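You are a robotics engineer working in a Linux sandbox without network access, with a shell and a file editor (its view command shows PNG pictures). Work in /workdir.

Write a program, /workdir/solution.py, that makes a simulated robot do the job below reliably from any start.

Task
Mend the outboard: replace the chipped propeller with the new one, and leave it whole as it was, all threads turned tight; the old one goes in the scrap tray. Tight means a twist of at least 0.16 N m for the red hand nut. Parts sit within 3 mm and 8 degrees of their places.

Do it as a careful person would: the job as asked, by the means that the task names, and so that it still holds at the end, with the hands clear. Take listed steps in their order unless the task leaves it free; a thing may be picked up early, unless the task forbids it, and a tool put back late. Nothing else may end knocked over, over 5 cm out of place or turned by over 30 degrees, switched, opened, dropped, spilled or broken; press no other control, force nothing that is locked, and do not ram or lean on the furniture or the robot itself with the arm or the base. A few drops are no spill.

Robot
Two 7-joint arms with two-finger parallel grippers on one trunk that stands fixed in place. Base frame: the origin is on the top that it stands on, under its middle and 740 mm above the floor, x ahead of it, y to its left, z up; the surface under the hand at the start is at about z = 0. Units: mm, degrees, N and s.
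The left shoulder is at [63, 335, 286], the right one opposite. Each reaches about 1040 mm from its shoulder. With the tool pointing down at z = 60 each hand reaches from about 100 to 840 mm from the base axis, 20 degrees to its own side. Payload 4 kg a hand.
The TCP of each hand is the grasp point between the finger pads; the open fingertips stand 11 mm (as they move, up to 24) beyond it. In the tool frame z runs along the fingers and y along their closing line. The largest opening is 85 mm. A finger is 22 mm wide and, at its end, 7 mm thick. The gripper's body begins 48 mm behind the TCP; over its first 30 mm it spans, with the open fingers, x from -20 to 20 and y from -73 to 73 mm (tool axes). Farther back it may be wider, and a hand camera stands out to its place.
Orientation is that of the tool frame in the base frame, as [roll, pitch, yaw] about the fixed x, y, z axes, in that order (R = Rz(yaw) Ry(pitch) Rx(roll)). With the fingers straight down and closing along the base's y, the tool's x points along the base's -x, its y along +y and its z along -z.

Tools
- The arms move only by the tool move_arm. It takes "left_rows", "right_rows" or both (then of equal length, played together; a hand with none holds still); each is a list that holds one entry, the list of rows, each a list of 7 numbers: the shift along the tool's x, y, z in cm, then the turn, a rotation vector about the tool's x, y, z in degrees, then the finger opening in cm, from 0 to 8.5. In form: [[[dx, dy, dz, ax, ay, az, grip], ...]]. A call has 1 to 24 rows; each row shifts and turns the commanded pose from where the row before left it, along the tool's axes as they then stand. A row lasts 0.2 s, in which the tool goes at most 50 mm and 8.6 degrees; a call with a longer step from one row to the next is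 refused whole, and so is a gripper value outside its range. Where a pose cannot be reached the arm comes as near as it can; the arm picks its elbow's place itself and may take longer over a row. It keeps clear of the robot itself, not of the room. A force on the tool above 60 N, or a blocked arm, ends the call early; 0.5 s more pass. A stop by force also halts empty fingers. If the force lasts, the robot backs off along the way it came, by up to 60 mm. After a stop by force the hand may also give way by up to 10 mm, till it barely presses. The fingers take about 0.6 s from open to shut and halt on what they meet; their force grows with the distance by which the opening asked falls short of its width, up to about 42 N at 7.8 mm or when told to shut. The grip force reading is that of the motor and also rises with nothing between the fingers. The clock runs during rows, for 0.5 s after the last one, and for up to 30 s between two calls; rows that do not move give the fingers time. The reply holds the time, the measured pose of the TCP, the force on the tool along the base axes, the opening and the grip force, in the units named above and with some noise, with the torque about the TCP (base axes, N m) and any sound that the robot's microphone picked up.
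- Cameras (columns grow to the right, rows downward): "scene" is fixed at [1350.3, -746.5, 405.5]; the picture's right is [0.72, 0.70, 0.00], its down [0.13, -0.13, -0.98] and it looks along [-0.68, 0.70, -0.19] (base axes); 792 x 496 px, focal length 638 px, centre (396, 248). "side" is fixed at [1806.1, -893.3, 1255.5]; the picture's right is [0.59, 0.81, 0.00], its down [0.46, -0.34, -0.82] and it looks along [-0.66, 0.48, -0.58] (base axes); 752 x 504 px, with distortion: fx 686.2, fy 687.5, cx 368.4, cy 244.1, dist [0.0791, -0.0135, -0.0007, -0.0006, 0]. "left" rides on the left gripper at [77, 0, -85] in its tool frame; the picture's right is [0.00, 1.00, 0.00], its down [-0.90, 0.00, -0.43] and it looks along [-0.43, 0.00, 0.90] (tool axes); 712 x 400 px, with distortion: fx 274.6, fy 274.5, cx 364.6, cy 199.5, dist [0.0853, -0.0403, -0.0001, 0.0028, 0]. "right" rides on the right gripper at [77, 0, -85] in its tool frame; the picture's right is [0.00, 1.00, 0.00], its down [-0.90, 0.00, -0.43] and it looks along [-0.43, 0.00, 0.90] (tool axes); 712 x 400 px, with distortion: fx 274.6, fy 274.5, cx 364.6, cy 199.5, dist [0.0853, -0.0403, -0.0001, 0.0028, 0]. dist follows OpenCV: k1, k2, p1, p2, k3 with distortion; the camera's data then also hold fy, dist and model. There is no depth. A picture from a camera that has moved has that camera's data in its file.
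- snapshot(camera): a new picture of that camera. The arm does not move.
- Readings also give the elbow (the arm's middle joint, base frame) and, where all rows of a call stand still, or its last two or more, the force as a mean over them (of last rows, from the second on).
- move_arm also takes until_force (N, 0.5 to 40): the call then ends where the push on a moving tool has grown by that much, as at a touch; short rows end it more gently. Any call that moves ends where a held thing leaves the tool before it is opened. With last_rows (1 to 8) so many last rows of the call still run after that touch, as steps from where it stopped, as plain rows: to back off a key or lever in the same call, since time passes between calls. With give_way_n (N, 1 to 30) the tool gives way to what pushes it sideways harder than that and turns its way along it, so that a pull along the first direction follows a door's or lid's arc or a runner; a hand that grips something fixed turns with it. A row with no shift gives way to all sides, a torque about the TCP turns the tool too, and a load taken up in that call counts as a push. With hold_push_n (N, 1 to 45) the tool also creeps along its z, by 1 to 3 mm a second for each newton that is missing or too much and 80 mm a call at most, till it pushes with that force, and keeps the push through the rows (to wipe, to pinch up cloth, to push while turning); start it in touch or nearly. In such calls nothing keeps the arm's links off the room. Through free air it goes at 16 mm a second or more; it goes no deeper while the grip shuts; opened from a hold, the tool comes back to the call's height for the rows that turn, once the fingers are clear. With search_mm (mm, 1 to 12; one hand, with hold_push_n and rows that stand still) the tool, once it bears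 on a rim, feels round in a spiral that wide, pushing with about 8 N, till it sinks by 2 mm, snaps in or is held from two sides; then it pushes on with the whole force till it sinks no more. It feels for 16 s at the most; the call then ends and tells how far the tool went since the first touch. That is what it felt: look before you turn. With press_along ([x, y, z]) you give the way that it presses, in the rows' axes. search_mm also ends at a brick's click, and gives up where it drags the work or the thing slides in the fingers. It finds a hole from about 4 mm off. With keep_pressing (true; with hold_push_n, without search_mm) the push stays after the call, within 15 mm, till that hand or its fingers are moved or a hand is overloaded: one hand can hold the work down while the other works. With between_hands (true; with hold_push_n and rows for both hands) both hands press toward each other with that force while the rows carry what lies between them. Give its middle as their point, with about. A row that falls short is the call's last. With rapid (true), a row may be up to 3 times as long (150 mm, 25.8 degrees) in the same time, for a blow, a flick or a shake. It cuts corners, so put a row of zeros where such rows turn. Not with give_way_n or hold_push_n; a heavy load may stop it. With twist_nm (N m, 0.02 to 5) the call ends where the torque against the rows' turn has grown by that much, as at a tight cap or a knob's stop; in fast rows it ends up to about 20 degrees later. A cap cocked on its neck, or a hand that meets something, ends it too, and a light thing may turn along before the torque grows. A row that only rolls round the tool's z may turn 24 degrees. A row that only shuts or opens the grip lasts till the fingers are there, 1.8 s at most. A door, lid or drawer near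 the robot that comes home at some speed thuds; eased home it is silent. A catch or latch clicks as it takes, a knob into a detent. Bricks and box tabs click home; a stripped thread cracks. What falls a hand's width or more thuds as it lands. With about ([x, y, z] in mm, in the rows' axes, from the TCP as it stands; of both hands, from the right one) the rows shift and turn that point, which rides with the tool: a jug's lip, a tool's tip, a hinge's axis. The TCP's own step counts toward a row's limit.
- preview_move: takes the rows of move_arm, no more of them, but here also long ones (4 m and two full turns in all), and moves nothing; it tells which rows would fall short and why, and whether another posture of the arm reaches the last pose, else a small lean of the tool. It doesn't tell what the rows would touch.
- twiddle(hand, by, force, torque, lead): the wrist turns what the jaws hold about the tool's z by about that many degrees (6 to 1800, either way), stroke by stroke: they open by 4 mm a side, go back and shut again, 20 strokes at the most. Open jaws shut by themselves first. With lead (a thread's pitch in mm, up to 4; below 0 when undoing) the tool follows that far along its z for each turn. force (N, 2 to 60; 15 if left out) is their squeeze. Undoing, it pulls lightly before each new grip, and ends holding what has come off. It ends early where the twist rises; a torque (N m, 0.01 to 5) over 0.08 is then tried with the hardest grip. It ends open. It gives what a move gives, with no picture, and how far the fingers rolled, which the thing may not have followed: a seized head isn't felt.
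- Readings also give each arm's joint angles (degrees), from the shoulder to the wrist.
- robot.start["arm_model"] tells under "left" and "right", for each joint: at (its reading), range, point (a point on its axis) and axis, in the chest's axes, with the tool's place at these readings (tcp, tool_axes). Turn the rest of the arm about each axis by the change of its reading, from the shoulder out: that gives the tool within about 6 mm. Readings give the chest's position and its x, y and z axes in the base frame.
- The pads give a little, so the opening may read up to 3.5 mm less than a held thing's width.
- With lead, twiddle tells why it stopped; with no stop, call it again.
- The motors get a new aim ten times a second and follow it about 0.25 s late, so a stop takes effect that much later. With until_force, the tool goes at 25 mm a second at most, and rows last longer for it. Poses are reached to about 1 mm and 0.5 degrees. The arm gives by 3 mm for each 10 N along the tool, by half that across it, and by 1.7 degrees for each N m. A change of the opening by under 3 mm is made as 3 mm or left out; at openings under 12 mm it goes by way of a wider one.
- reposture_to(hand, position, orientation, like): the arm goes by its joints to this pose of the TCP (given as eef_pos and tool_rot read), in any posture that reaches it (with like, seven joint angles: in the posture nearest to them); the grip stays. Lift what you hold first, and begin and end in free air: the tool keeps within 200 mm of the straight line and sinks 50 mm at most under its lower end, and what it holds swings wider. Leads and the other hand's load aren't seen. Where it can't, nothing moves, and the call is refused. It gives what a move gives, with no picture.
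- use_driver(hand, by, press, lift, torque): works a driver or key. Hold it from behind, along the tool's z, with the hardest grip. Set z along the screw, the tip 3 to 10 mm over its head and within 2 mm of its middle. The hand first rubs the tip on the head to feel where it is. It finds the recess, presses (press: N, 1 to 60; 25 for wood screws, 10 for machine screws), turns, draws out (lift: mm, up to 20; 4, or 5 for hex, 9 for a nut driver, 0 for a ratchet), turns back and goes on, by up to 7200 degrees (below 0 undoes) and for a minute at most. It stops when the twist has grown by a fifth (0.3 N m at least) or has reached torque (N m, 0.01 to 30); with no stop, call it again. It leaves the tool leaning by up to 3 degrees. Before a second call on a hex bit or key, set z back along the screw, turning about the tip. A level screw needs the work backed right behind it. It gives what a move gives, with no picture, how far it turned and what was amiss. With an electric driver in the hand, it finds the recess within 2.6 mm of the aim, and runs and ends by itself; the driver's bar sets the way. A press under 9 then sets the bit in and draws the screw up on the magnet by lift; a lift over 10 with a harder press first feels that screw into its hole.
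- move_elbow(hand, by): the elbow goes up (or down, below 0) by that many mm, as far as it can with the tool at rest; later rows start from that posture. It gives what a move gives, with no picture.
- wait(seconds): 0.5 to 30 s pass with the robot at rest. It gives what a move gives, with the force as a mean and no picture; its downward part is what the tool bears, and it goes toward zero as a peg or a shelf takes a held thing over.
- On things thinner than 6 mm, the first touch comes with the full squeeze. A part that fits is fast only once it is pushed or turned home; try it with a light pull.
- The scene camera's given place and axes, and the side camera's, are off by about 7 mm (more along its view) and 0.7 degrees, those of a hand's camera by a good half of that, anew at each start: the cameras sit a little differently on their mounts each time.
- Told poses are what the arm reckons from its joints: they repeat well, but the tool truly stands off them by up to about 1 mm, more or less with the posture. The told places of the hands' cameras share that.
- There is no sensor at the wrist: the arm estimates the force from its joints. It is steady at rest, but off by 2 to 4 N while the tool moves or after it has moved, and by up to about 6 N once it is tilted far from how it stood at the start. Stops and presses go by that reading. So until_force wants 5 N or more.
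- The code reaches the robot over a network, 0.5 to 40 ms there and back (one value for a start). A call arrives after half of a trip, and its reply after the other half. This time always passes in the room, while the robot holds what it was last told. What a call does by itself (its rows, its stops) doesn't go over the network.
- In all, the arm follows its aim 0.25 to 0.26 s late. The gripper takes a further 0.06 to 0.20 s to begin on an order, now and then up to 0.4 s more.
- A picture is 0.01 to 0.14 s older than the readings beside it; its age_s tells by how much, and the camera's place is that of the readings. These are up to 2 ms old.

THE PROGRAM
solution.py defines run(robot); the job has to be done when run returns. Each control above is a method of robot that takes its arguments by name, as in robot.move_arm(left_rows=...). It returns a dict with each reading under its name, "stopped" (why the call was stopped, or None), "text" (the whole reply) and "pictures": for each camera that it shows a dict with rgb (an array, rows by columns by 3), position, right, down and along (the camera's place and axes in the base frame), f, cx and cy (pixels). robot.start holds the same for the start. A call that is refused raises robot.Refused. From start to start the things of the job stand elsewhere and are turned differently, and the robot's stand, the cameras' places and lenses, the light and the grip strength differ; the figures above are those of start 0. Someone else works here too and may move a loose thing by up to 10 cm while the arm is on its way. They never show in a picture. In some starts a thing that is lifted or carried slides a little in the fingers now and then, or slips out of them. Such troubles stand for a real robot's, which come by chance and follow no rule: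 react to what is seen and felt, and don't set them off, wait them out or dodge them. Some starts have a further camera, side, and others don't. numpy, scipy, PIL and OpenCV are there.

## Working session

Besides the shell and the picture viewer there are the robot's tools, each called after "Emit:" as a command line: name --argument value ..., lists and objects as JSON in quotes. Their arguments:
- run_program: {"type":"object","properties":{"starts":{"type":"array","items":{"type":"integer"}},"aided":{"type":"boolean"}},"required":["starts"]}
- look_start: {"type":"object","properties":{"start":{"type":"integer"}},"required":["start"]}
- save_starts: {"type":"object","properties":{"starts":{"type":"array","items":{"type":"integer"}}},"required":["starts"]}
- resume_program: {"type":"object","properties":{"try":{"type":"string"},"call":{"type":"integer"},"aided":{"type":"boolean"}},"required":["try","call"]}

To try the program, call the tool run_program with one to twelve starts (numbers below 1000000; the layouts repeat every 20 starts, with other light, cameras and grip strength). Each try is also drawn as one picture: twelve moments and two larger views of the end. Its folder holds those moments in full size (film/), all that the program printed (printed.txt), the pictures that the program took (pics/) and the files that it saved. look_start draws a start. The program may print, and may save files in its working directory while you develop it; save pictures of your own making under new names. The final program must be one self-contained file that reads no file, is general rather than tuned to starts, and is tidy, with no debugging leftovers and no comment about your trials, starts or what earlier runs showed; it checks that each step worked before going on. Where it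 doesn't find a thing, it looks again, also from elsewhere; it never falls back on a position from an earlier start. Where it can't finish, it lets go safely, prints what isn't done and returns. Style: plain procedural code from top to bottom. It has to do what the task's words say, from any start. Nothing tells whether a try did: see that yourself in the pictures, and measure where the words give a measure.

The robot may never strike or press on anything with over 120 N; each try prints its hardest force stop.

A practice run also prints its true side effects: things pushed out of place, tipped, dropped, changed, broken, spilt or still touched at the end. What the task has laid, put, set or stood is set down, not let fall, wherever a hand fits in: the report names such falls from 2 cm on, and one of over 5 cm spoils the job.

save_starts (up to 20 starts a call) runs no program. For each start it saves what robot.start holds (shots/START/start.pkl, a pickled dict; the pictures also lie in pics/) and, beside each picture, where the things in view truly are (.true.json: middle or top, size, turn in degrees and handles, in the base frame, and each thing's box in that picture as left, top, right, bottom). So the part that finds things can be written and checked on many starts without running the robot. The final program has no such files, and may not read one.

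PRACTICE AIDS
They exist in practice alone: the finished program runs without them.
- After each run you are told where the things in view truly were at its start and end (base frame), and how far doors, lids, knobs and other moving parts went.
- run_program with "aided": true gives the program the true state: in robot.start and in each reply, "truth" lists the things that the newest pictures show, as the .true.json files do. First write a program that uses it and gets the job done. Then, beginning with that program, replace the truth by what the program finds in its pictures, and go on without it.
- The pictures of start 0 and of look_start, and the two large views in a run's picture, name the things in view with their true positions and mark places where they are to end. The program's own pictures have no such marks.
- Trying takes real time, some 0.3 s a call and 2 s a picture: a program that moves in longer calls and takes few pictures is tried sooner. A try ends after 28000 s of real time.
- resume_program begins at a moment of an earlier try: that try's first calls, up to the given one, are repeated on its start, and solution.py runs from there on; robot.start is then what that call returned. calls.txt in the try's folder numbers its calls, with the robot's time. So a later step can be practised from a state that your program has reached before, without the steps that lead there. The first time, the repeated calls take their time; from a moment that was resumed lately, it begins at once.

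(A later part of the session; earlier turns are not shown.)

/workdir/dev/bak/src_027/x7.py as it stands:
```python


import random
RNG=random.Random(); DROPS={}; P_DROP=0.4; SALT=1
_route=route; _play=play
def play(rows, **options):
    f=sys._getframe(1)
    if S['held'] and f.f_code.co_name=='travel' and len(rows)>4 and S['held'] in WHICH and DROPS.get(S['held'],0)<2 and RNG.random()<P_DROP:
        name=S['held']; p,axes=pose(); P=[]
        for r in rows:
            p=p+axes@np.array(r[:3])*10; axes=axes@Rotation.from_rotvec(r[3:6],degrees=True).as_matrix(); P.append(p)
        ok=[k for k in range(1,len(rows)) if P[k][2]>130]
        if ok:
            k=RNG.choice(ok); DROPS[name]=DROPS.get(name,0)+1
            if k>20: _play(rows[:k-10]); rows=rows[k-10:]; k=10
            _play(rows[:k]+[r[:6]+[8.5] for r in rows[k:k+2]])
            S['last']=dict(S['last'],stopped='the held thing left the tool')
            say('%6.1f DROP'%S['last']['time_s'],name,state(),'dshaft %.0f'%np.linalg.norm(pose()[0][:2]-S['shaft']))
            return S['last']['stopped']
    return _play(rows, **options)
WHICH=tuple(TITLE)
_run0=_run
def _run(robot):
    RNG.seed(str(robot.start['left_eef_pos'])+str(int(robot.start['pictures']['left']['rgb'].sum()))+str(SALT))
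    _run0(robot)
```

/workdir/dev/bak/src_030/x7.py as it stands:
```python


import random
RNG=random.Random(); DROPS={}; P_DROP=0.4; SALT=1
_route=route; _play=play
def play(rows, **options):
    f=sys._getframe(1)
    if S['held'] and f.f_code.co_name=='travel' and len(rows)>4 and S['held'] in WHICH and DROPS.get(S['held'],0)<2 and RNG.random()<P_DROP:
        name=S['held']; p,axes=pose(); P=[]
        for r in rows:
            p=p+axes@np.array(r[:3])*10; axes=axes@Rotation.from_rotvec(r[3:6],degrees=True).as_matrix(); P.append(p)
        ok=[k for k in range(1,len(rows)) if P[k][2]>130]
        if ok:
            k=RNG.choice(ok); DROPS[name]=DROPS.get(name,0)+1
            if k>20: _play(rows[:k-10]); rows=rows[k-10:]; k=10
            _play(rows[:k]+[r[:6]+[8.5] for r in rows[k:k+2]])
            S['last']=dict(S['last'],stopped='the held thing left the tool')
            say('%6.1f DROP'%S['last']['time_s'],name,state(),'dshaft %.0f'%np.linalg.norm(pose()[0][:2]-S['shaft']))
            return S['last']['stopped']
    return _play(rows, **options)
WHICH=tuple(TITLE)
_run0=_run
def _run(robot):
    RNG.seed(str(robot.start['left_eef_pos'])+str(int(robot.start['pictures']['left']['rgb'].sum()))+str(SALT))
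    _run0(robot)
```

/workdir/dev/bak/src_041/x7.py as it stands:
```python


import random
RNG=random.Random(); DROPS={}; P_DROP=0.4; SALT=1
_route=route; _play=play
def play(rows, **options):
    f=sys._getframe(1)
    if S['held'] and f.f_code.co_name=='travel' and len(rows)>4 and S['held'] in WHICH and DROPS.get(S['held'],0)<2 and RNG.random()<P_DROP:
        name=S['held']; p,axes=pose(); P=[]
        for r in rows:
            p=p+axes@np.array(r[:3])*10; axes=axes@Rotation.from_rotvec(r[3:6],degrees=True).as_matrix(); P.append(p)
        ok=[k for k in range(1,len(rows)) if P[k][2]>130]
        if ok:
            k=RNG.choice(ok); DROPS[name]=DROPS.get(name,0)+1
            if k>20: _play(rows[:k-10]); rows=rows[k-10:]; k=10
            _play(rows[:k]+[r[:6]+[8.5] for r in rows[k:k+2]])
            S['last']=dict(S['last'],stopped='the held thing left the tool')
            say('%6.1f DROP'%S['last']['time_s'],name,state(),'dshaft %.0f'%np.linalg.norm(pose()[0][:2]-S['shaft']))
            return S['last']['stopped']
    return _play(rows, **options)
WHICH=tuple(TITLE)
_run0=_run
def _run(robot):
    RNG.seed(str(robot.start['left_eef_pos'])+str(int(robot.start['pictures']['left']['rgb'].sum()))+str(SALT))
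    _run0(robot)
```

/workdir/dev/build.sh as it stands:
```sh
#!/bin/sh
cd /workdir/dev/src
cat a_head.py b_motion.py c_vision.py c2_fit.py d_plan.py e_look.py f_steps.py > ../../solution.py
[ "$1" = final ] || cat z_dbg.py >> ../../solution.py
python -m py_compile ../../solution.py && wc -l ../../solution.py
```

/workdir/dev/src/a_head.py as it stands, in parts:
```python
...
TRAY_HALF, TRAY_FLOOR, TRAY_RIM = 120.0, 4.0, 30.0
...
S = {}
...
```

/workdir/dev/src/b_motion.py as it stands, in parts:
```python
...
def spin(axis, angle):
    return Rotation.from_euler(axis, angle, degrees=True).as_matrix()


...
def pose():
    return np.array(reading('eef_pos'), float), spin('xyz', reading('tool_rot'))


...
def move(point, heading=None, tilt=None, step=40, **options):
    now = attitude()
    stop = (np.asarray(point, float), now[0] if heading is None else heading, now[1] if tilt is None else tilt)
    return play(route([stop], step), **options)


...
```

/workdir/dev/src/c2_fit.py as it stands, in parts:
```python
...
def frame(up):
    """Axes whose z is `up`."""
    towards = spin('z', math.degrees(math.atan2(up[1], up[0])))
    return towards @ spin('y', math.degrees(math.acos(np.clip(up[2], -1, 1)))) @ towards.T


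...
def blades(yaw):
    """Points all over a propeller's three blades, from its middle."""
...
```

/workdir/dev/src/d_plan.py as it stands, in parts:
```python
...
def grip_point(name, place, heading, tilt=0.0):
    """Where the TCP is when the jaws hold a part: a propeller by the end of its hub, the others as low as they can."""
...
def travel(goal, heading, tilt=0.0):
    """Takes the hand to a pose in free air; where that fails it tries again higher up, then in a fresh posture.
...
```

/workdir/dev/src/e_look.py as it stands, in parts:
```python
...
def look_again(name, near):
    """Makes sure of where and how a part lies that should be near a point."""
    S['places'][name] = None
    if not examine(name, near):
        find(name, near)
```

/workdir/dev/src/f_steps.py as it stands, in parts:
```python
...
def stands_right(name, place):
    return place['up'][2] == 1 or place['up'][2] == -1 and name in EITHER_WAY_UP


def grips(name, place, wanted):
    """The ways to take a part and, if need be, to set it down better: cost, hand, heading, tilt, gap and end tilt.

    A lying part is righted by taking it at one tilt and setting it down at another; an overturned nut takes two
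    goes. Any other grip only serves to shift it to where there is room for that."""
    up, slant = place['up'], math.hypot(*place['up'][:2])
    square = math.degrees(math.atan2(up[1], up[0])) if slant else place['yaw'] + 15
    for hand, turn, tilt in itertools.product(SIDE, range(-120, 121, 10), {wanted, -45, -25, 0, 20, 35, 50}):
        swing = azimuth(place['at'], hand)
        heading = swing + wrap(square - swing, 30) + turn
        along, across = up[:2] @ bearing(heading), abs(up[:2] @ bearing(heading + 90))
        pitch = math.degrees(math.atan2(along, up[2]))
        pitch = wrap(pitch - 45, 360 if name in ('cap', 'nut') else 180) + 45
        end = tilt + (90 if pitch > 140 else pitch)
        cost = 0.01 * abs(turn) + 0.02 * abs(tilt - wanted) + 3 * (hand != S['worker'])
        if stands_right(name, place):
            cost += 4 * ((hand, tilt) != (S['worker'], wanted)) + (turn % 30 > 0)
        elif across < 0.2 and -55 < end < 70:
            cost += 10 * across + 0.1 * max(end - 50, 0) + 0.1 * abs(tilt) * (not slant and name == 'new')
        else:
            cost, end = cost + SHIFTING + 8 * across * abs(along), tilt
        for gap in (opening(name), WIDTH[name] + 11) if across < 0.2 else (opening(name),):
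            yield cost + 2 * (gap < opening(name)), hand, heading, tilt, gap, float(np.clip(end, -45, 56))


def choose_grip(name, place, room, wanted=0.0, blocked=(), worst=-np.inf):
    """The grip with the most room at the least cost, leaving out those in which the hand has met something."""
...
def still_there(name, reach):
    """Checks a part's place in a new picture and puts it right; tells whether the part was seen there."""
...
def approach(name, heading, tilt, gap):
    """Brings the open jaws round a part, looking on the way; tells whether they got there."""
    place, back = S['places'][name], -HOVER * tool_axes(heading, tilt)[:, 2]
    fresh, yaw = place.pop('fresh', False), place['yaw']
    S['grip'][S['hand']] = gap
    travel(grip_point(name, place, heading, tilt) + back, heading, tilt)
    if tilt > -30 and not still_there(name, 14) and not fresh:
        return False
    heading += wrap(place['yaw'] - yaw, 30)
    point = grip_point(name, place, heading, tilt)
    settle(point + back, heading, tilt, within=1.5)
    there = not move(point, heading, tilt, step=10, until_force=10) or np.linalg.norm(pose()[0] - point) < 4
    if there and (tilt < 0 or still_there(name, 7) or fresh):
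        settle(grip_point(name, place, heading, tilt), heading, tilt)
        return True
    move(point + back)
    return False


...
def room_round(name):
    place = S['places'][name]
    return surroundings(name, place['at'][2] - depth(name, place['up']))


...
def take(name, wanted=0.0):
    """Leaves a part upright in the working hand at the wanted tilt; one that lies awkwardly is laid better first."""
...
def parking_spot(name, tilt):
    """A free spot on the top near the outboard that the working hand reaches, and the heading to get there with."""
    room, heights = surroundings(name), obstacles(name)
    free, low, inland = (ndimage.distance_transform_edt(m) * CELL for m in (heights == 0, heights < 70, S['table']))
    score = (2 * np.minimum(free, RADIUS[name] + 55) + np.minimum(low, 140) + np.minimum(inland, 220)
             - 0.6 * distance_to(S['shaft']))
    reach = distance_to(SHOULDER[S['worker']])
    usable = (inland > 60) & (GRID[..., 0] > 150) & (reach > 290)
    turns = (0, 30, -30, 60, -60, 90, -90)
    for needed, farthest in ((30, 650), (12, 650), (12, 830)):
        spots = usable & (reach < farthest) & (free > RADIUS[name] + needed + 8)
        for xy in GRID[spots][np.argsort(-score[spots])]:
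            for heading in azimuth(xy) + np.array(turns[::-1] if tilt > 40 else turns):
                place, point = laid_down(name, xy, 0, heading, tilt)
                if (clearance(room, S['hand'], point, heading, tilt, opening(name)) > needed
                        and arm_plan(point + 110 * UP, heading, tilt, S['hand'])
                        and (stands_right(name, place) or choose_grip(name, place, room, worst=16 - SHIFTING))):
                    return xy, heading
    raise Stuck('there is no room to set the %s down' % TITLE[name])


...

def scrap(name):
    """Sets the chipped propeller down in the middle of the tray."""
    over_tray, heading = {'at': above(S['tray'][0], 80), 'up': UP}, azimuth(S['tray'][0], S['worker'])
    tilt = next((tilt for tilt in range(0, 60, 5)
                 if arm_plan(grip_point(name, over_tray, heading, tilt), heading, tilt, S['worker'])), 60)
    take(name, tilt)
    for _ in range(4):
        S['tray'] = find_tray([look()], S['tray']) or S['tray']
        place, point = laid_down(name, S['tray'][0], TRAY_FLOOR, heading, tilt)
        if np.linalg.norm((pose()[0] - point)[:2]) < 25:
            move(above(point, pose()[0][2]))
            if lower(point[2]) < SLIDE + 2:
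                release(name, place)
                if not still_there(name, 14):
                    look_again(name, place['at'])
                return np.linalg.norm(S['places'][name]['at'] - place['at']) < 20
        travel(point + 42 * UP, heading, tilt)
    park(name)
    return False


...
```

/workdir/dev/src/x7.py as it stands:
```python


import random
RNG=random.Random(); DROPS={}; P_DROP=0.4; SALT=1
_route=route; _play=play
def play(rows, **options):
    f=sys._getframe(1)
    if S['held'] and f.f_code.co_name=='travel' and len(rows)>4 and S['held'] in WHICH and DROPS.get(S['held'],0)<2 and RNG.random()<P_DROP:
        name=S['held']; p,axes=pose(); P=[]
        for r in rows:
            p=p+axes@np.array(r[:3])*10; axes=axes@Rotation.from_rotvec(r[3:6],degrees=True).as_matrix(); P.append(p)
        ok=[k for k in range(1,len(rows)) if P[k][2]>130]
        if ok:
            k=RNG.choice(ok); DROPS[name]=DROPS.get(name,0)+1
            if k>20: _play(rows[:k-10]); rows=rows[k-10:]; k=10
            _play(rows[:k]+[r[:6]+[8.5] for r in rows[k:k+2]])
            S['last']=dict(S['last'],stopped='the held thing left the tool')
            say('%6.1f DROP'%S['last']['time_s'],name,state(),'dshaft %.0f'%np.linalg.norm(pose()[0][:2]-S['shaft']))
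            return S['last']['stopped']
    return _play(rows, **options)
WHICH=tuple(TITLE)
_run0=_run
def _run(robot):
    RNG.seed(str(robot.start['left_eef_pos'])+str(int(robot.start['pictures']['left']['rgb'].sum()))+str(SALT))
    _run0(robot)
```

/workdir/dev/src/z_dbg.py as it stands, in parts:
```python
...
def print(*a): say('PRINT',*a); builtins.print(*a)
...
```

View /workdir/dev/m.png

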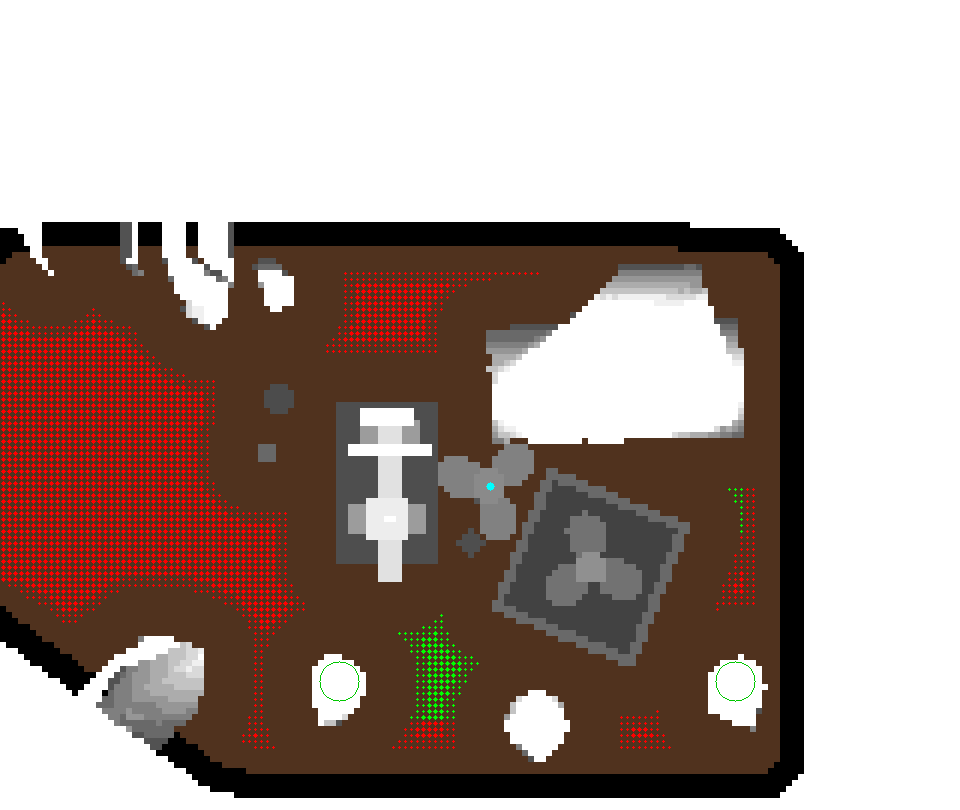

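```bash
cd /workdir && python - <<'E'
import re,glob
import numpy as np
for r in sorted(glob.glob('runs/03[137]_start*')+glob.glob('runs/041*')):
    js=[eval(m) for m in re.findall(r' j(\[.*?\])',open(r+'/log.txt').read())]
    j=np.array(js); print(r[5:],abs(j[:,2]).max(),(abs(j[:,2])>60).sum(),end=' | ')
E
echo; grep -n "new" runs/037_start312/log.txt | grep -v "fit \|still_there\|fit_pose" | cut -c1-260 | sed 's/  */ /g' | head -60; grep -n "left the tool\|thud" runs/037_start312/log.txt | cut -c1-330 | sed 's/  */ /g'
```

```text
031_start100 58 0 | 031_start101 109 17 | 031_start102 124 39 | 031_start103 114 10 | 031_start104 59 0 | 031_start105 75 4 | 031_start106 66 4 | 031_start107 114 6 | 031_start108 56 0 | 031_start109 106 5 | 033_start102 55 0 | 033_start107 56 0 | 033_start110 106 5 | 033_start111 55 0 | 033_start112 56 0 | 033_start113 12 0 | 033_start114 78 11 | 033_start115 64 4 | 033_start116 76 5 | 033_start117 65 4 | 033_start118 111 11 | 033_start119 126 26 | 037_start113 69 5 | 037_start312 56 0 | 037_start321 109 4 | 037_start325 76 4 | 037_start329 108 99 | 037_start332 57 0 | 037_start333 56 0 | 037_start337 67 4 | 037_start341 106 6 | 037_start343 64 3 | 037_start347 56 0 | 037_start354 90 2 | 041_start360 63 5 | 041_start361 109 11 | 041_start364 75 4 | 041_start366 76 11 | 041_start369 109 13 | 041_start372 57 0 | 041_start374 86 2 | 041_start379 127 8 | 
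23: 68.3 < examine(new [200.0, 170.0, 26.0]) = True | T[210.0,168.0,26.0] y-120.0 t0
100: 332.6 > mount(new)
101: 332.6 < choose_grip(new {at=[209.7, 168.7, 26.0] up=[0.0, 0.0, 1.0] match=0.50 yaw=1.00 fresh=False} room 0.00 ()) = (right 76.00 0.00 68.00 0.00) | T[210.0,168.0,26.0] y-120.0 t0
107: 345.2 < approach(new 76.00 0.00 68.00) = True | r [209.7,168.4,60.9] [76,0] F[-0.5,-1.1,1.9] Tz0.11 gap68.0 j[61,46,-21,89,20,48,-13] T[210.0,168.0,26.0] y-120.0 t0
108: 347.7 < shut_on(new) = None | r [208.8,168.3,60.8] [76,0] F[1.1,1.2,1.6] Tz0.07 gap43.7 j[61,46,-21,89,20,48,-14] T[209.0,168.0,26.0] y-120.0 t0
111: 351.1 < thread_on(new) = EXC Lost | r [209.7,167.8,274.6] [76,0] F[1.2,-0.5,1.5] Tz-0.16 gap0.0 j[59,33,-25,71,14,79,-7] T[210.0,170.0,26.0] y-118.0 t0
112: 351.1 < mount(new) = EXC Lost | r [209.7,167.8,274.6] [76,0] F[1.2,-0.5,1.5] Tz-0.16 gap0.0 j[59,33,-25,71,14,79,-7] T[210.0,170.0,26.0] y-118.0 t0
113: 351.1 > recover(new)
114: 353.5 > find(new [209.7, 167.8, 274.6])
123: 377.0 < examine(new [208.7, 170.7, 26.0]) = True | T[210.0,170.0,26.0] y-118.0 t0
124: 377.0 < find(new [209.7, 167.8, 274.6]) = None | r [208.9,170.2,106.0] [164,0] F[0.8,2.1,0.7] Tz-0.01 gap85.3 j[62,42,-18,87,15,54,79] T[210.0,170.0,26.0] y-118.0 t0
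125: 377.0 < recover(new) = None | r [208.9,170.2,106.0] [164,0] F[0.8,2.1,0.7] Tz-0.01 gap85.3 j[62,42,-18,87,15,54,79] T[210.0,170.0,26.0] y-118.0 t0
126: 377.0 > mount(new)
127: 377.0 < choose_grip(new {at=[209.5, 170.9, 26.0] up=[0.0, 0.0, 1.0] match=0.48 yaw=3.00 fresh=True} room 0.00 ()) = (right 78.00 0.00 68.00 0.00) | T[210.0,170.0,26.0] y-118.0 t0
133: 403.3 < approach(new 78.00 0.00 68.00) = True | r [209.0,170.5,61.5] [78,0] F[2.3,2.1,3.7] Tz-0.09 gap68.5 j[76,44,4,89,-4,47,8] T[210.0,170.0,26.0] y-118.0 t0
134: 404.9 < shut_on(new) = None | r [209.4,170.5,61.3] [78,0] F[0.6,0.8,3.0] Tz-0.09 gap43.7 j[76,44,4,89,-4,47,8] T[210.0,171.0,26.0] y-118.0 t0
137: 410.8 < thread_on(new) = EXC Lost | r [466.8,115.3,302.5] [77,0] F[0.7,1.3,0.5] Tz-0.05 gap0.0 j[50,44,7,43,-5,94,32] T[404.0,212.0,33.0] y27.0 t159
138: 410.8 < mount(new) = EXC Lost | r [466.8,115.3,302.5] [77,0] F[0.7,1.3,0.5] Tz-0.05 gap0.0 j[50,44,7,43,-5,94,32] T[404.0,212.0,33.0] y27.0 t159
139: 410.8 > recover(new)
140: 413.2 > find(new [466.8, 115.3, 302.5])
148: 435.6 < examine(new [404.8, 225.3, 26.0]) = True | T[404.0,212.0,33.0] y27.0 t159
149: 435.6 < find(new [466.8, 115.3, 302.5]) = None | r [404.4,166.0,105.9] [148,0] F[1.4,-0.3,2.4] Tz-0.1 gap85.3 j[48,51,-15,66,13,64,85] T[404.0,212.0,33.0] y27.0 t159
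150: 435.6 < recover(new) = None | r [404.4,166.0,105.9] [148,0] F[1.4,-0.3,2.4] Tz-0.1 gap85.3 j[48,51,-15,66,13,64,85] T[404.0,212.0,33.0] y27.0 t159
151: 435.6 > mount(new)
152: 435.6 < choose_grip(new {at=[406.6, 224.6, 26.0] up=[-0.0, -0.0, -1.0] match=0.40 yaw=46.00 fresh=True} room 0.00 ()) = (right 61.00 20 68.00 20.00) | T[404.0,212.0,33.0] y27.0 t159
158: 463.2 < approach(new 61.00 20 68.00) = True | r [404.0,218.6,64.9] [61,20] F[0.0,0.9,0.6] Tz-0.02 gap68.0 j[59,48,4,85,-9,28,11] T[404.0,212.0,33.0] y27.0 t159
159: 464.8 < shut_on(new) = None | r [404.0,218.7,64.9] [61,20] F[-0.6,0.8,1.3] Tz-0.15 gap43.7 j[60,48,4,85,-9,28,11] T[407.0,223.0,26.0] y14.0 t180
160: 468.1 < parking_spot(new 20.00) = ([600.0, -210.0] 12.53) | T[398.0,207.0,85.0] y14.0 t180
163: 482.6 < release(new {at=[600.0, -210.0, 26.1] up=[-0.0, -0.0, -1.0] yaw=-2.47}) = None | r [596.0,-211.7,126.0] [12,20] F[0.5,0.7,-0.5] Tz-0.16 gap68.0 j[23,32,16,104,-20,26,18] T[600.0,-211.0,26.0] y-33.0 t180
164: 482.6 < park(new 20.00) = None | r [596.0,-211.7,126.0] [12,20] F[0.5,0.7,-0.5] Tz-0.16 gap68.0 j[23,32,16,104,-20,26,18] T[600.0,-211.0,26.0] y-33.0 t180
171: 498.3 < examine(new [600.0, -210.0, 26.1]) = True | T[600.0,-211.0,26.0] y-33.0 t180
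172: 498.3 < choose_grip(new {at=[599.9, -210.1, 26.0] up=[-0.0, -0.0, -1.0] match=0.46 yaw=92.00 fresh=True} room 0.00 ()) = (right 17.00 0.00 68.00 0.00) | T[600.0,-211.0,26.0] y-33.0 t180
178: 524.4 < approach(new 17.00 0.00 68.00) = True | r [599.7,-210.8,63.4] [17,0] F[2.7,1.1,1.8] Tz0.08 gap68.0 j[15,47,4,82,-4,51,8] T[600.0,-211.0,26.0] y-33.0 t180
179: 526.2 < shut_on(new) = None | r [601.8,-210.4,65.2] [17,0] F[0.8,1.9,4.5] Tz-0.11 gap44.1 j[15,47,4,82,-5,51,8] T[601.0,-211.0,26.0] y-32.0 t180
180: 529.5 > turn_over(new)
183: 568.2 < turn_over(new) = None | l [450.9,299.8,438.3] [90,-1] F[-0.3,0.5,0.9] Tz0.27 gap44.1 j[-4,12,-10,70,2,99,-96] T[451.0,300.0,405.0] y138.0 t0
184: 568.2 < parking_spot(new 0.00) = ([230.0, 100.0] -53.53) | T[451.0,300.0,405.0] y138.0 t0
187: 571.1 < park(new 0.00) = EXC Lost | l [359.2,168.9,309.3] [20,0] F[0.8,0.8,0.2] Tz0.22 gap12.8 j[6,6,-25,100,3,74,-52] T[338.0,211.0,37.0] y13.0 t21
188: 571.1 < mount(new) = EXC Lost | l [359.2,168.9,309.3] [20,0] F[0.8,0.8,0.2] Tz0.22 gap12.8 j[6,6,-25,100,3,74,-52] T[338.0,211.0,37.0] y13.0 t21
189: 571.1 > recover(new)
190: 573.6 > find(new [359.2, 168.9, 309.3])
201: 609.7 < examine(new [325.5, 189.0, 26.0]) = True | T[327.0,189.0,26.0] y22.0 t0
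202: 609.7 < find(new [359.2, 168.9, 309.3]) = None | r [264.5,127.8,105.9] [-27,0] F[1.1,1.1,1.4] Tz0.17 gap84.8 j[82,40,26,93,-21,52,-76] T[327.0,189.0,26.0] y22.0 t0
203: 609.7 < recover(new) = None | r [264.5,127.8,105.9] [-27,0] F[1.1,1.1,1.4] Tz0.17 gap84.8 j[82,40,26,93,-21,52,-76] T[327.0,189.0,26.0] y22.0 t0
204: 609.7 > mount(new)
205: 609.7 < choose_grip(new {at=[325.5, 190.5, 26.0] up=[0.0, 0.0, 1.0] match=0.49 yaw=23.00 fresh=True} room 0.00 ()) = (right 68.00 20 68.00 20.00) | T[327.0,189.0,26.0] y22.0 t0
211: 636.3 < approach(new 68.00 20 68.00) = True | r [324.3,184.3,61.8] [68,20] F[0.2,1.0,1.3] Tz-0.13 gap67.6 j[58,42,-5,100,2,18,5] T[327.0,189.0,26.0] y22.0 t0
212: 637.9 < shut_on(new) = None | r [324.6,184.2,61.7] [68,20] F[0.6,2.2,1.0] Tz-0.07 gap43.7 j[58,42,-5,100,2,18,5] T[327.0,189.0,26.0] y22.0 t0
213: 639.8 < parking_spot(new 20.00) = ([600.0, -210.0] 12.53) | T[319.0,172.0,86.0] y22.0 t1
216: 655.0 < release(new {at=[600.0, -210.0, 26.0] up=[0.0, 0.0, 1.0] yaw=-32.47}) = None | r [595.4,-211.4,116.9] [13,20] F[-0.3,1.4,-0.9] Tz-0.2 gap68.0 j[17,33,7,104,-11,23,11] T[600.0,-211.0,26.0] y-33.0 t0
217: 655.0 < park(new 20.00) = None | r [595.4,-211.4,116.9] [13,20] F[-0.3,1.4,-0.9] Tz-0.2 gap68.0 j[17,33,7,104,-11,23,11] T[600.0,-211.0,26.0] y-33.0 t0
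224: 670.9 < examine(new [600.0, -210.0, 26.0]) = True | T[600.0,-211.0,26.0] y-33.0 t0
225: 670.9 < choose_grip(new {at=[600.5, -210.2, 26.0] up=[0.0, 0.0, 1.0] match=0.48 yaw=88.00 fresh=True} room 0.00 ()) = (right 13.00 0.00 68.00 0.00) | T[600.0,-211.0,26.0] y-33.0 t0
231: 694.8 < approach(new 13.00 0.00 68.00) = True | r [599.5,-210.7,60.8] [13,0] F[-0.7,-0.1,1.1] Tz0.1 gap68.0 j[10,48,-5,82,5,51,-3] T[600.0,-211.0,26.0] y-33.0 t0
232: 696.4 < shut_on(new) = None | r [599.6,-210.5,60.8] [13,0] F[-0.5,-0.3,1.2] Tz0.08 gap43.7 j[10,48,-5,82,5,51,-4] T[601.0,-211.0,26.0] y-33.0 t0
236: 713.0 < thread_on(new) = {at=[599.6, 30.1, 144.0] up=[0.0, 0.0, 1.0] yaw=1.00 mounted=True loose=True} | r [598.6,30.0,179.0] [46,0] F[-1.1,0.4,4.5] Tz0.05 gap43.7 j[30,54,-12,45,10,82,8] T[599.0,30.0,144.0] y0.0 t0
237: 715.7 < release(new {at=[599.6, 30.1, 144.0] up=[0.0, 0.0, 1.0] yaw=1.00 mounted=True loose=True}) = None | r [598.2,29.1,230.4] [46,0] F[0.3,1.1,0.8] Tz-0.08 gap68.0 j[30,53,-12,37,10,90,8] T[599.0,30.0,144.0] y0.0 t0
240: 716.4 < seen_on_shaft(new) = True | r [599.3,30.8,239.6] [46,0] F[0.8,1.3,0.2] Tz0.17 gap85.3 j[30,53,-12,36,10,91,8] T[599.0,30.0,144.0] y0.0 t0
241: 716.4 < mount(new) = True | r [599.3,30.8,239.6] [46,0] F[0.8,1.3,0.2] Tz0.17 gap85.3 j[30,53,-12,36,10,91,8] T[599.0,30.0,144.0] y0.0 t0
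304: 816.9 > align(new)
56: 261.8 call118 move_arm {} STOP:stopped in row 5 (right hand): the held thing left the tool; the commanded pose is now the [] r [599.8,29.6,256.7] [46,0] F[0.1,1.4,1.9] Tz-0.02 gap0.0 j[27,55,-27,32,22,96,5] T[600.0,30.0,188.0] y0.0 t0
109: 351.1 call172 move_arm {} STOP:stopped in row 5 (right hand): the held thing left the tool; the commanded pose is now the ['heard: thud'] r [209.7,167.8,274.6] [76,0] F[1.2,-0.5,1.5] Tz-0.16 gap0.0 j[59,33,-25,71,14,79,-7] T[210.0,170.0,26.0] y-118.0 t0
135: 410.8 call196 move_arm {} STOP:stopped in row 17 (right hand): the held thing left the tool; the commanded pose is now th ['heard: thud'] r [466.8,115.3,302.5] [77,0] F[0.7,1.3,0.5] Tz-0.05 gap0.0 j[50,44,7,43,-5,94,32] T[404.0,212.0,33.0] y27.0 t159
185: 571.1 call265 move_arm {} STOP:stopped in row 13 (left hand): the held thing left the tool; the commanded pose is now the [] l [359.2,168.9,309.3] [20,0] F[0.8,0.8,0.2] Tz0.22 gap12.8 j[6,6,-25,100,3,74,-52] T[338.0,211.0,37.0] y13.0 t21
251: 727.8 call337 move_arm {} STOP:stopped in row 5 (right hand): the held thing left the tool; the commanded pose is now the ['heard: thud'] r [390.4,120.3,213.0] [54,0] F[0.5,0.6,0.1] Tz-0.02 gap0.0 j[46,39,-15,69,10,73,-6] T[391.0,119.0,6.0] y8.0 t0
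```

```bash
cd /workdir && for r in runs/037* runs/041*; do python - $r <<'E'
import re,sys
r=sys.argv[1];n=0
for l in open(r+'/log.txt'):
    m=re.search(r' j(\[.*?\])',l)
    if m and abs(eval(m[1])[2])>70 and n<4:
        n+=1; print(r[5:],re.sub(r' +',' ',re.sub(r'F\[.*?gap','gap',l)).strip()[:210])
E
done
```

```text
037_start321 54.4 < calibrate() = (pic pic pic) | l [330.8,150.3,244.7] [56,0] gap85.2 j[101,33,100,114,-34,75,-45]
037_start321 223.8 < unscrew() = None | l [330.3,149.5,235.4] [45,0] gap32.7 j[97,43,106,114,-41,82,-23]
037_start321 224.6 < shut_on(nut) = None | l [330.3,149.5,235.4] [45,0] gap32.7 j[97,43,106,114,-41,82,-23] T[331.0,150.0,219.0] y-89.0 t0
037_start321 225.7 < take_off(nut 0.00) = None | l [330.3,149.7,262.2] [45,0] gap32.7 j[98,41,109,111,-38,86,-25] T[331.0,150.0,245.0] y-89.0 t0
037_start325 55.8 < calibrate() = (pic pic pic) | r [549.9,-69.7,245.5] [-62,0] gap85.2 j[60,51,75,69,-49,92,-57]
037_start325 237.4 < unscrew() = None | r [550.5,-70.5,235.9] [106,0] gap33.2 j[-2,56,-76,66,53,92,45]
037_start325 238.1 < shut_on(nut) = None | r [550.5,-70.5,236.0] [106,0] gap33.2 j[-2,56,-76,66,53,92,45] T[551.0,-70.0,219.0] y3.0 t0
037_start325 239.9 < take_off(nut 0.00) = None | r [550.4,-70.7,262.7] [105,0] gap33.2 j[0,54,-76,63,52,95,46] T[551.0,-71.0,246.0] y2.0 t0
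037_start329 39.6 call14 move_arm {} STOP: ['head pan, tilt: [22.1, 60.1]'] l [336.8,150.2,290.6] [-33,0] gap85.1 j[-30,22,-84,104,23,75,-26]
037_start329 40.3 call15 move_arm {} STOP: ['head pan, tilt: [22.1, 60.1]'] l [330.2,148.9,289.2] [-33,0] gap85.1 j[-30,22,-83,104,22,75,-26]
037_start329 44.6 call18 move_arm {} STOP: ['head pan, tilt: [22.1, 60.1]'] l [331.3,148.1,290.3] [-124,0] gap85.1 j[-30,26,-89,104,27,77,58]
037_start329 45.3 call19 move_arm {} STOP: ['head pan, tilt: [22.1, 60.1]'] l [330.2,151.7,289.0] [-123,0] gap85.1 j[-31,26,-90,104,26,77,58]
037_start341 41.4 call17 move_elbow {'hand': 'left', 'by': 200} STOP: ['left hand out of reach, approached as far as the arm can: row 1'] l [330.7,145.8,290.7] [-33,0] gap85.3 j[-29,20,-82,104,20,74,-25]
037_start341 53.1 < calibrate() = (pic pic pic) | l [330.5,149.2,245.1] [57,0] gap85.3 j[94,11,71,114,-12,63,-75]
037_start341 229.4 < unscrew() = None | l [330.1,151.0,234.9] [46,1] gap33.1 j[99,39,104,115,-38,78,-28]
037_start341 230.2 < shut_on(nut) = None | l [330.1,151.0,235.0] [46,1] gap33.1 j[99,39,104,115,-38,78,-28] T[330.0,149.0,218.0] y-86.0 t1
037_start354 94.8 < travel([330.5, 250.4, 273.1] -105.00 0.00) = None | l [329.9,251.1,273.1] [-105,0] gap58.1 j[-66,10,-90,113,11,68,77]
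037_start354 98.3 < reach_shaft(nut -105.00) = None | l [330.6,250.1,218.4] [-105,0] gap58.1 j[-49,15,-77,120,17,58,68] T[330.0,250.0,201.0] y-90.0 t0
041_start361 33.7 call17 move_elbow {'hand': 'left', 'by': 200} STOP: ['left hand out of reach, approached as far as the arm can: row 1'] l [324.9,148.0,289.9] [-33,0] gap85.2 j[-26,13,-72,105,13,72,-16]
041_start361 45.3 < calibrate() = (pic pic pic) | l [330.0,150.2,245.3] [57,0] gap85.2 j[98,14,77,114,-15,64,-70]
041_start361 356.9 < unscrew() = None | l [329.4,149.9,234.2] [45,0] gap32.8 j[99,37,102,115,-37,77,-30]
041_start361 357.6 < shut_on(nut) = None | l [329.4,149.9,234.3] [45,0] gap32.8 j[99,37,102,115,-37,77,-30] T[330.0,151.0,218.0] y-89.0 t0
041_start364 730.6 < travel([447.0, 391.1, 72.2] 102.86 35) = None | l [447.5,390.9,72.3] [103,35] gap58.0 j[56,67,75,109,-36,54,-75]
041_start366 196.3 < travel([413.6, -123.5, 72.6] -65.10 35) = None | r [413.3,-123.6,73.3] [-65,35] gap52.5 j[94,69,76,106,-37,57,-75]
041_start366 201.5 < approach(cap -65.10 35 51.80) = True | r [426.6,-152.4,27.0] [-65,35] gap52.5 j[90,73,72,108,-42,50,-71] T[431.0,-159.0,14.0] y-154.0 t90
041_start366 202.7 < shut_on(cap) = None | r [426.0,-152.5,26.9] [-65,35] gap26.9 j[90,72,71,108,-42,50,-71] T[430.0,-160.0,14.0] y-154.0 t90
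041_start369 52.5 < calibrate() = (pic pic pic) | l [330.0,150.2,245.3] [57,0] gap85.2 j[100,17,83,114,-18,65,-66]
041_start369 336.2 < unscrew() = None | l [329.6,150.2,235.9] [45,0] gap32.8 j[97,42,105,114,-40,82,-25]
041_start369 336.9 < shut_on(nut) = None | l [329.7,150.2,235.9] [45,0] gap32.8 j[97,42,105,114,-40,82,-25] T[330.0,150.0,218.0] y-89.0 t0
041_start369 338.0 < take_off(nut 0.00) = None | l [329.5,150.4,262.7] [45,0] gap32.8 j[99,40,109,112,-38,84,-27] T[330.0,151.0,245.0] y-89.0 t0
041_start374 99.6 < travel([330.0, 249.0, 273.1] -105.00 0.00) = None | l [330.0,248.8,272.9] [-105,0] gap58.0 j[-67,5,-86,113,6,66,83]
041_start374 105.1 < reach_shaft(nut -105.00) = None | l [329.6,249.5,217.6] [-105,0] gap58.0 j[-48,13,-74,120,15,57,72] T[330.0,250.0,201.0] y-90.0 t0
041_start379 343.4 call158 move_elbow {'hand': 'left', 'by': 200} STOP: ['left hand out of reach, approached as far as the arm can: row 1'] l [104.8,45.5,163.0] [-72,19] gap38.9 j[10,8,-79,141,34,22,-46]
041_start379 349.0 call159 move_arm {} STOP: ['the left upper arm leant on something, up to 21 N'] l [99.3,39.3,286.8] [-190,50] gap38.9 j[18,89,-126,100,35,98,50]
041_start379 349.9 call160 move_arm {} STOP:stopped in row 2 (left hand): the arm was blocked (upper arm on something outside); the co ['the left upper arm leant on something, up to 62 N'] l [97.3,38.9,279.5] [-191,49] gap3
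041_start379 350.6 < travel([100.2, 40.0, 60.8] -190.00 50) = EXC Stuck the hand did not get through to [100. 40. 61.] | l [97.8,38.6,309.6] [-191,49] gap38.9 j[19,85,-127,98,33,99,50]
```

```bash
cd /workdir && python - <<'E'
p='dev/src/f_steps.py'; s=open(p).read()
def rep(a,b):
    global s
    assert s.count(a)==1,a
    s=s.replace(a,b)
rep("""    goes. Any other grip only serves to shift it to where there is room for that.\"\"\"
    up, slant = place['up'], math.hypot(*place['up'][:2])
""","""    goes. Any other grip only serves to shift it to where there is room for that.\"\"\"
    up, slant = place['up'], math.hypot(*place['up'][:2])
    passed_on = name == 'new' and up[2] == -1
""")
rep("0.02 * abs(tilt - wanted) + 3 * (hand != S['worker'])","0.02 * abs(tilt - wanted) + 3 * ((hand == S['worker']) == passed_on)")
rep("""+ 0.1 * abs(tilt) * (not slant and name == 'new')""","""+ 0.1 * abs(tilt) * passed_on""")
rep("""    travel(grip_point(name, place, heading, tilt) + back, heading, tilt)
    if tilt > -30""","""    try:
        travel(grip_point(name, place, heading, tilt) + back, heading, tilt)
    except Stuck:
        return False
    if tilt > -30""")
rep("""    there = not move(point, heading, tilt, step=10, until_force=10) or np.linalg.norm(pose()[0] - point) < 4
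    if there and (tilt < 0 or still_there(name, 7) or fresh):""","""    move(point, heading, tilt, step=10, until_force=10)
    if np.linalg.norm(pose()[0] - point) < 4 and (tilt < 0 or still_there(name, 7) or fresh):""")
rep("((30, 650), (12, 650), (12, 830))","((30, 650), (12, 650), (12, 830), (2, 830))")
rep('''def scrap(name):
''','''def in_tray(name):
    """Whether a propeller lies flat with all its blades inside the tray."""
    place, (middle, yaw) = S['places'][name], S['tray']
    points = place['at'] + blades(place['yaw']) @ frame(place['up']).T
    return stands_right(name, place) and abs((points[:, :2] - middle) @ spin('z', yaw)[:2, :2]).max() < TRAY_HALF


def scrap(name):
''')
rep("""    take(name, tilt)
    for _ in range(4):
        S['tray']""","""    if in_tray(name) and not choose_grip(name, S['places'][name], room_round(name), tilt):
        return True
    take(name, tilt)
    for _ in range(4):
        S['tray']""")
rep("""                if not still_there(name, 14):
                    look_again(name, place['at'])
                return np.linalg.norm(S['places'][name]['at'] - place['at']) < 20
""","""                if not still_there(name, 14) and not still_there(name, 45):
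                    look_again(name, place['at'])
                return in_tray(name)
""")
open(p,'w').write(s)
E
grep -n "def in_tray" -A32 dev/src/f_steps.py; cat dev/logs.py; cat dev/chk.py
```

```text
413:def in_tray(name):
414-    """Whether a propeller lies flat with all its blades inside the tray."""
415-    place, (middle, yaw) = S['places'][name], S['tray']
416-    points = place['at'] + blades(place['yaw']) @ frame(place['up']).T
417-    return stands_right(name, place) and abs((points[:, :2] - middle) @ spin('z', yaw)[:2, :2]).max() < TRAY_HALF
418-
419-
420-def scrap(name):
421-    """Sets the chipped propeller down in the middle of the tray."""
422-    over_tray, heading = {'at': above(S['tray'][0], 80), 'up': UP}, azimuth(S['tray'][0], S['worker'])
423-    tilt = next((tilt for tilt in range(0, 60, 5)
424-                 if arm_plan(grip_point(name, over_tray, heading, tilt), heading, tilt, S['worker'])), 60)
425-    if in_tray(name) and not choose_grip(name, S['places'][name], room_round(name), tilt):
426-        return True
427-    take(name, tilt)
428-    for _ in range(4):
429-        S['tray'] = find_tray([look()], S['tray']) or S['tray']
430-        place, point = laid_down(name, S['tray'][0], TRAY_FLOOR, heading, tilt)
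431-        if np.linalg.norm((pose()[0] - point)[:2]) < 25:
432-            move(above(point, pose()[0][2]))
433-            if lower(point[2]) < SLIDE + 2:
434-                release(name, place)
435-                if not still_there(name, 14) and not still_there(name, 45):
436-                    look_again(name, place['at'])
437-                return in_tray(name)
438-        travel(point + 42 * UP, heading, tilt)
439-    park(name)
440-    return False
441-
442-
443-def mount(name):
444-    take(name)
445-    place = thread_on(name)
import pickle,glob,cv2,numpy as np
def load(run):
    L=pickle.load(open(f'/workdir/runs/{run}/log.pkl','rb'))
    for e in L:
        e['pic']['rgb']=cv2.imdecode(e['png'],1)
        e['T']={t['name']:t for t in e['truth'] or []}
    return L
def sheet(ims,cols,out,labels=None,scale=1):
    ims=[cv2.resize(np.ascontiguousarray(i),None,fx=scale,fy=scale,interpolation=cv2.INTER_AREA if scale<1 else cv2.INTER_CUBIC) for i in ims]
    h=max(i.shape[0] for i in ims);w=max(i.shape[1] for i in ims)
    W=np.zeros((h*((len(ims)+cols-1)//cols),w*cols,3),np.uint8)
    for k,i in enumerate(ims):
        if i.ndim==2: i=np.dstack([i]*3)
        i=i.astype(np.uint8).copy()
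        if labels: cv2.putText(i,str(labels[k]),(3,12),cv2.FONT_HERSHEY_SIMPLEX,0.42,(255,255,0),1,cv2.LINE_AA)
        W[(k//cols)*h:(k//cols)*h+i.shape[0],(k%cols)*w:(k%cols)*w+i.shape[1]]=i
    cv2.imwrite(out,W[:,:,::-1])
import sys,glob,re; sys.path.insert(0,'/workdir/dev')
from logs import *
N={'new':('new propeller',144),'spacer':('brass spacer',176),'ring':('zinc anode ring',187.5),'nut':('red hand nut',201),'cap':('black cone cap',225)}
for r in sorted(glob.glob(f'/workdir/runs/{sys.argv[1]}*_start*'),key=lambda r:(r.split('/')[-1][:3],int(r.split('start')[1]))):
    log=open(r+'/log.txt').read()
    ev=[l[:7].strip()+' '+' '.join(l[7:].split())[:60] for l in log.split('\n') if re.search(r'> recover|> find\(|EXC Stuck|PRINT (?!The outb)|Traceback|(mount|scrap|align)\(\w+\) = False|swing_to.*\d{3}\.\d\d',l)]
    ev=[e for k,e in enumerate(ev) if 'EXC Stuck' not in e]
    print(r.split('/')[-1],'OK' if 'is mended' in log else 'FAIL','search',log.count("'search_mm'"),'|',' ; '.join(ev))
```

```bash
cd /workdir && sh dev/build.sh && cat dev/src/x7.py >> solution.py && python -m py_compile solution.py
```

```text
1558 ../../solution.py
```

Emit:
run_program --starts '[366,374,379]' --aided true

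```text
start 366: the program ran to its end; ended at 172 s after 82 calls; force stops 0; side effects: prop cone on the floor; picture: runs/042_start366/film.png
truly, at the start (base frame, mm): new propeller middle [250.0, -63.0, 26.0], turned -46.0 degrees; brass spacer middle [600.0, -70.0, 176.0], turned 0.0 degrees; zinc anode ring middle [600.0, -70.0, 188.0], turned 0.0 degrees; red hand nut middle [600.0, -70.0, 201.0], turned 0.0 degrees; black cone cap middle [600.0, -70.0, 225.0], turned 0.0 degrees; chipped propeller middle [604.0, -84.0, 144.0], turned 0.0 degrees; scrap tray top [912.0, -170.0, 4.0], turned -1.0 degrees; gear oil bottle middle [420.0, 310.0, 96.0], turned 0.0 degrees; peg basket middle [240.0, -330.0, 20.0], turned -9.0 degrees; marine grease tub middle [300.0, 290.0, 40.0], turned 0.0 degrees
truly, at the end (base frame, mm): new propeller middle [250.0, -63.0, 26.0], turned -46.0 degrees; brass spacer middle [600.0, -70.0, 176.0], turned 0.0 degrees; zinc anode ring middle [600.0, -70.0, 188.0], turned 0.0 degrees; red hand nut middle [600.0, -70.0, 201.0], turned 0.0 degrees; black cone cap middle [277.0, -513.0, 13.0], turned 22.0 degrees; chipped propeller middle [604.0, -84.0, 144.0], turned 0.0 degrees; scrap tray top [912.0, -170.0, 4.0], turned -1.0 degrees; gear oil bottle middle [420.0, 310.0, 96.0], turned 0.0 degrees; marine grease tub middle [300.0, 290.0, 40.0], turned 0.0 degrees
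Stopped: the hand did not get through to [ 435. -170.  135.]
Not done: take off the cone cap; take off the hand nut; take off the anode ring; take off the spacer; scrap the chipped propeller; put on the new propeller; put on the spacer; put on the anode ring; align the new propeller; screw on the hand nut; press on the cone cap
The hand could not be taken clear:

start 374: the program ran to its end; ended at 736 s after 392 calls; force stops 0; side effects: none; picture: runs/042_start374/film.png
truly, at the start (base frame, mm): new propeller middle [308.0, 479.0, 26.0], turned -96.0 degrees; brass spacer middle [330.0, 250.0, 176.0], turned -90.0 degrees; zinc anode ring middle [330.0, 250.0, 188.0], turned -90.0 degrees; red hand nut middle [330.0, 250.0, 201.0], turned -90.0 degrees; black cone cap middle [330.0, 250.0, 225.0], turned -90.0 degrees; chipped propeller middle [316.0, 246.0, 144.0], turned -90.0 degrees; scrap tray top [254.0, -75.0, 4.0], turned -112.0 degrees; leaflet middle [559.0, -127.0, 133.0], turned -89.0 degrees
truly, at the end (base frame, mm): new propeller middle [334.0, 264.0, 144.0], turned 150.0 degrees; brass spacer middle [331.0, 250.0, 176.0], turned -150.0 degrees; zinc anode ring middle [330.0, 249.0, 188.0], turned -90.0 degrees; red hand nut middle [330.0, 250.0, 201.0], turned 153.0 degrees; black cone cap middle [330.0, 250.0, 225.0], turned -170.0 degrees; chipped propeller middle [243.0, -67.0, 30.0], turned -140.0 degrees; scrap tray top [254.0, -75.0, 4.0], turned -112.0 degrees
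The outboard is mended.

start 379: the program ran to its end; ended at 687 s after 301 calls; force stops 0; side effects: prop cone on the floor; picture: runs/042_start379/film.png
truly, at the start (base frame, mm): new propeller middle [398.0, 509.0, 26.0], turned -127.0 degrees; brass spacer middle [330.0, 250.0, 176.0], turned -90.0 degrees; zinc anode ring middle [330.0, 250.0, 188.0], turned -90.0 degrees; red hand nut middle [330.0, 250.0, 201.0], turned -90.0 degrees; black cone cap middle [330.0, 250.0, 225.0], turned -90.0 degrees; chipped propeller middle [316.0, 246.0, 144.0], turned -90.0 degrees; scrap tray top [239.0, -39.0, 4.0], turned -65.0 degrees
truly, at the end (base frame, mm): new propeller middle [398.0, 509.0, 26.0], turned -127.0 degrees; brass spacer middle [270.0, 539.0, 6.0], turned -30.0 degrees; zinc anode ring middle [530.0, 430.0, 6.0], turned -62.0 degrees; red hand nut middle [421.0, 43.0, 8.0], turned -172.0 degrees; black cone cap middle [423.0, -1853.0, -725.0], turned -109.0 degrees; chipped propeller middle [250.0, -31.0, 30.0], turned 101.0 degrees; scrap tray top [238.0, -39.0, 4.0], turned -65.0 degrees
Stopped: no hand gets at the cone cap
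Not done: fetch the cone cap; put on the new propeller; put on the spacer; put on the anode ring; align the new propeller; screw on the hand nut; press on the cone cap
```

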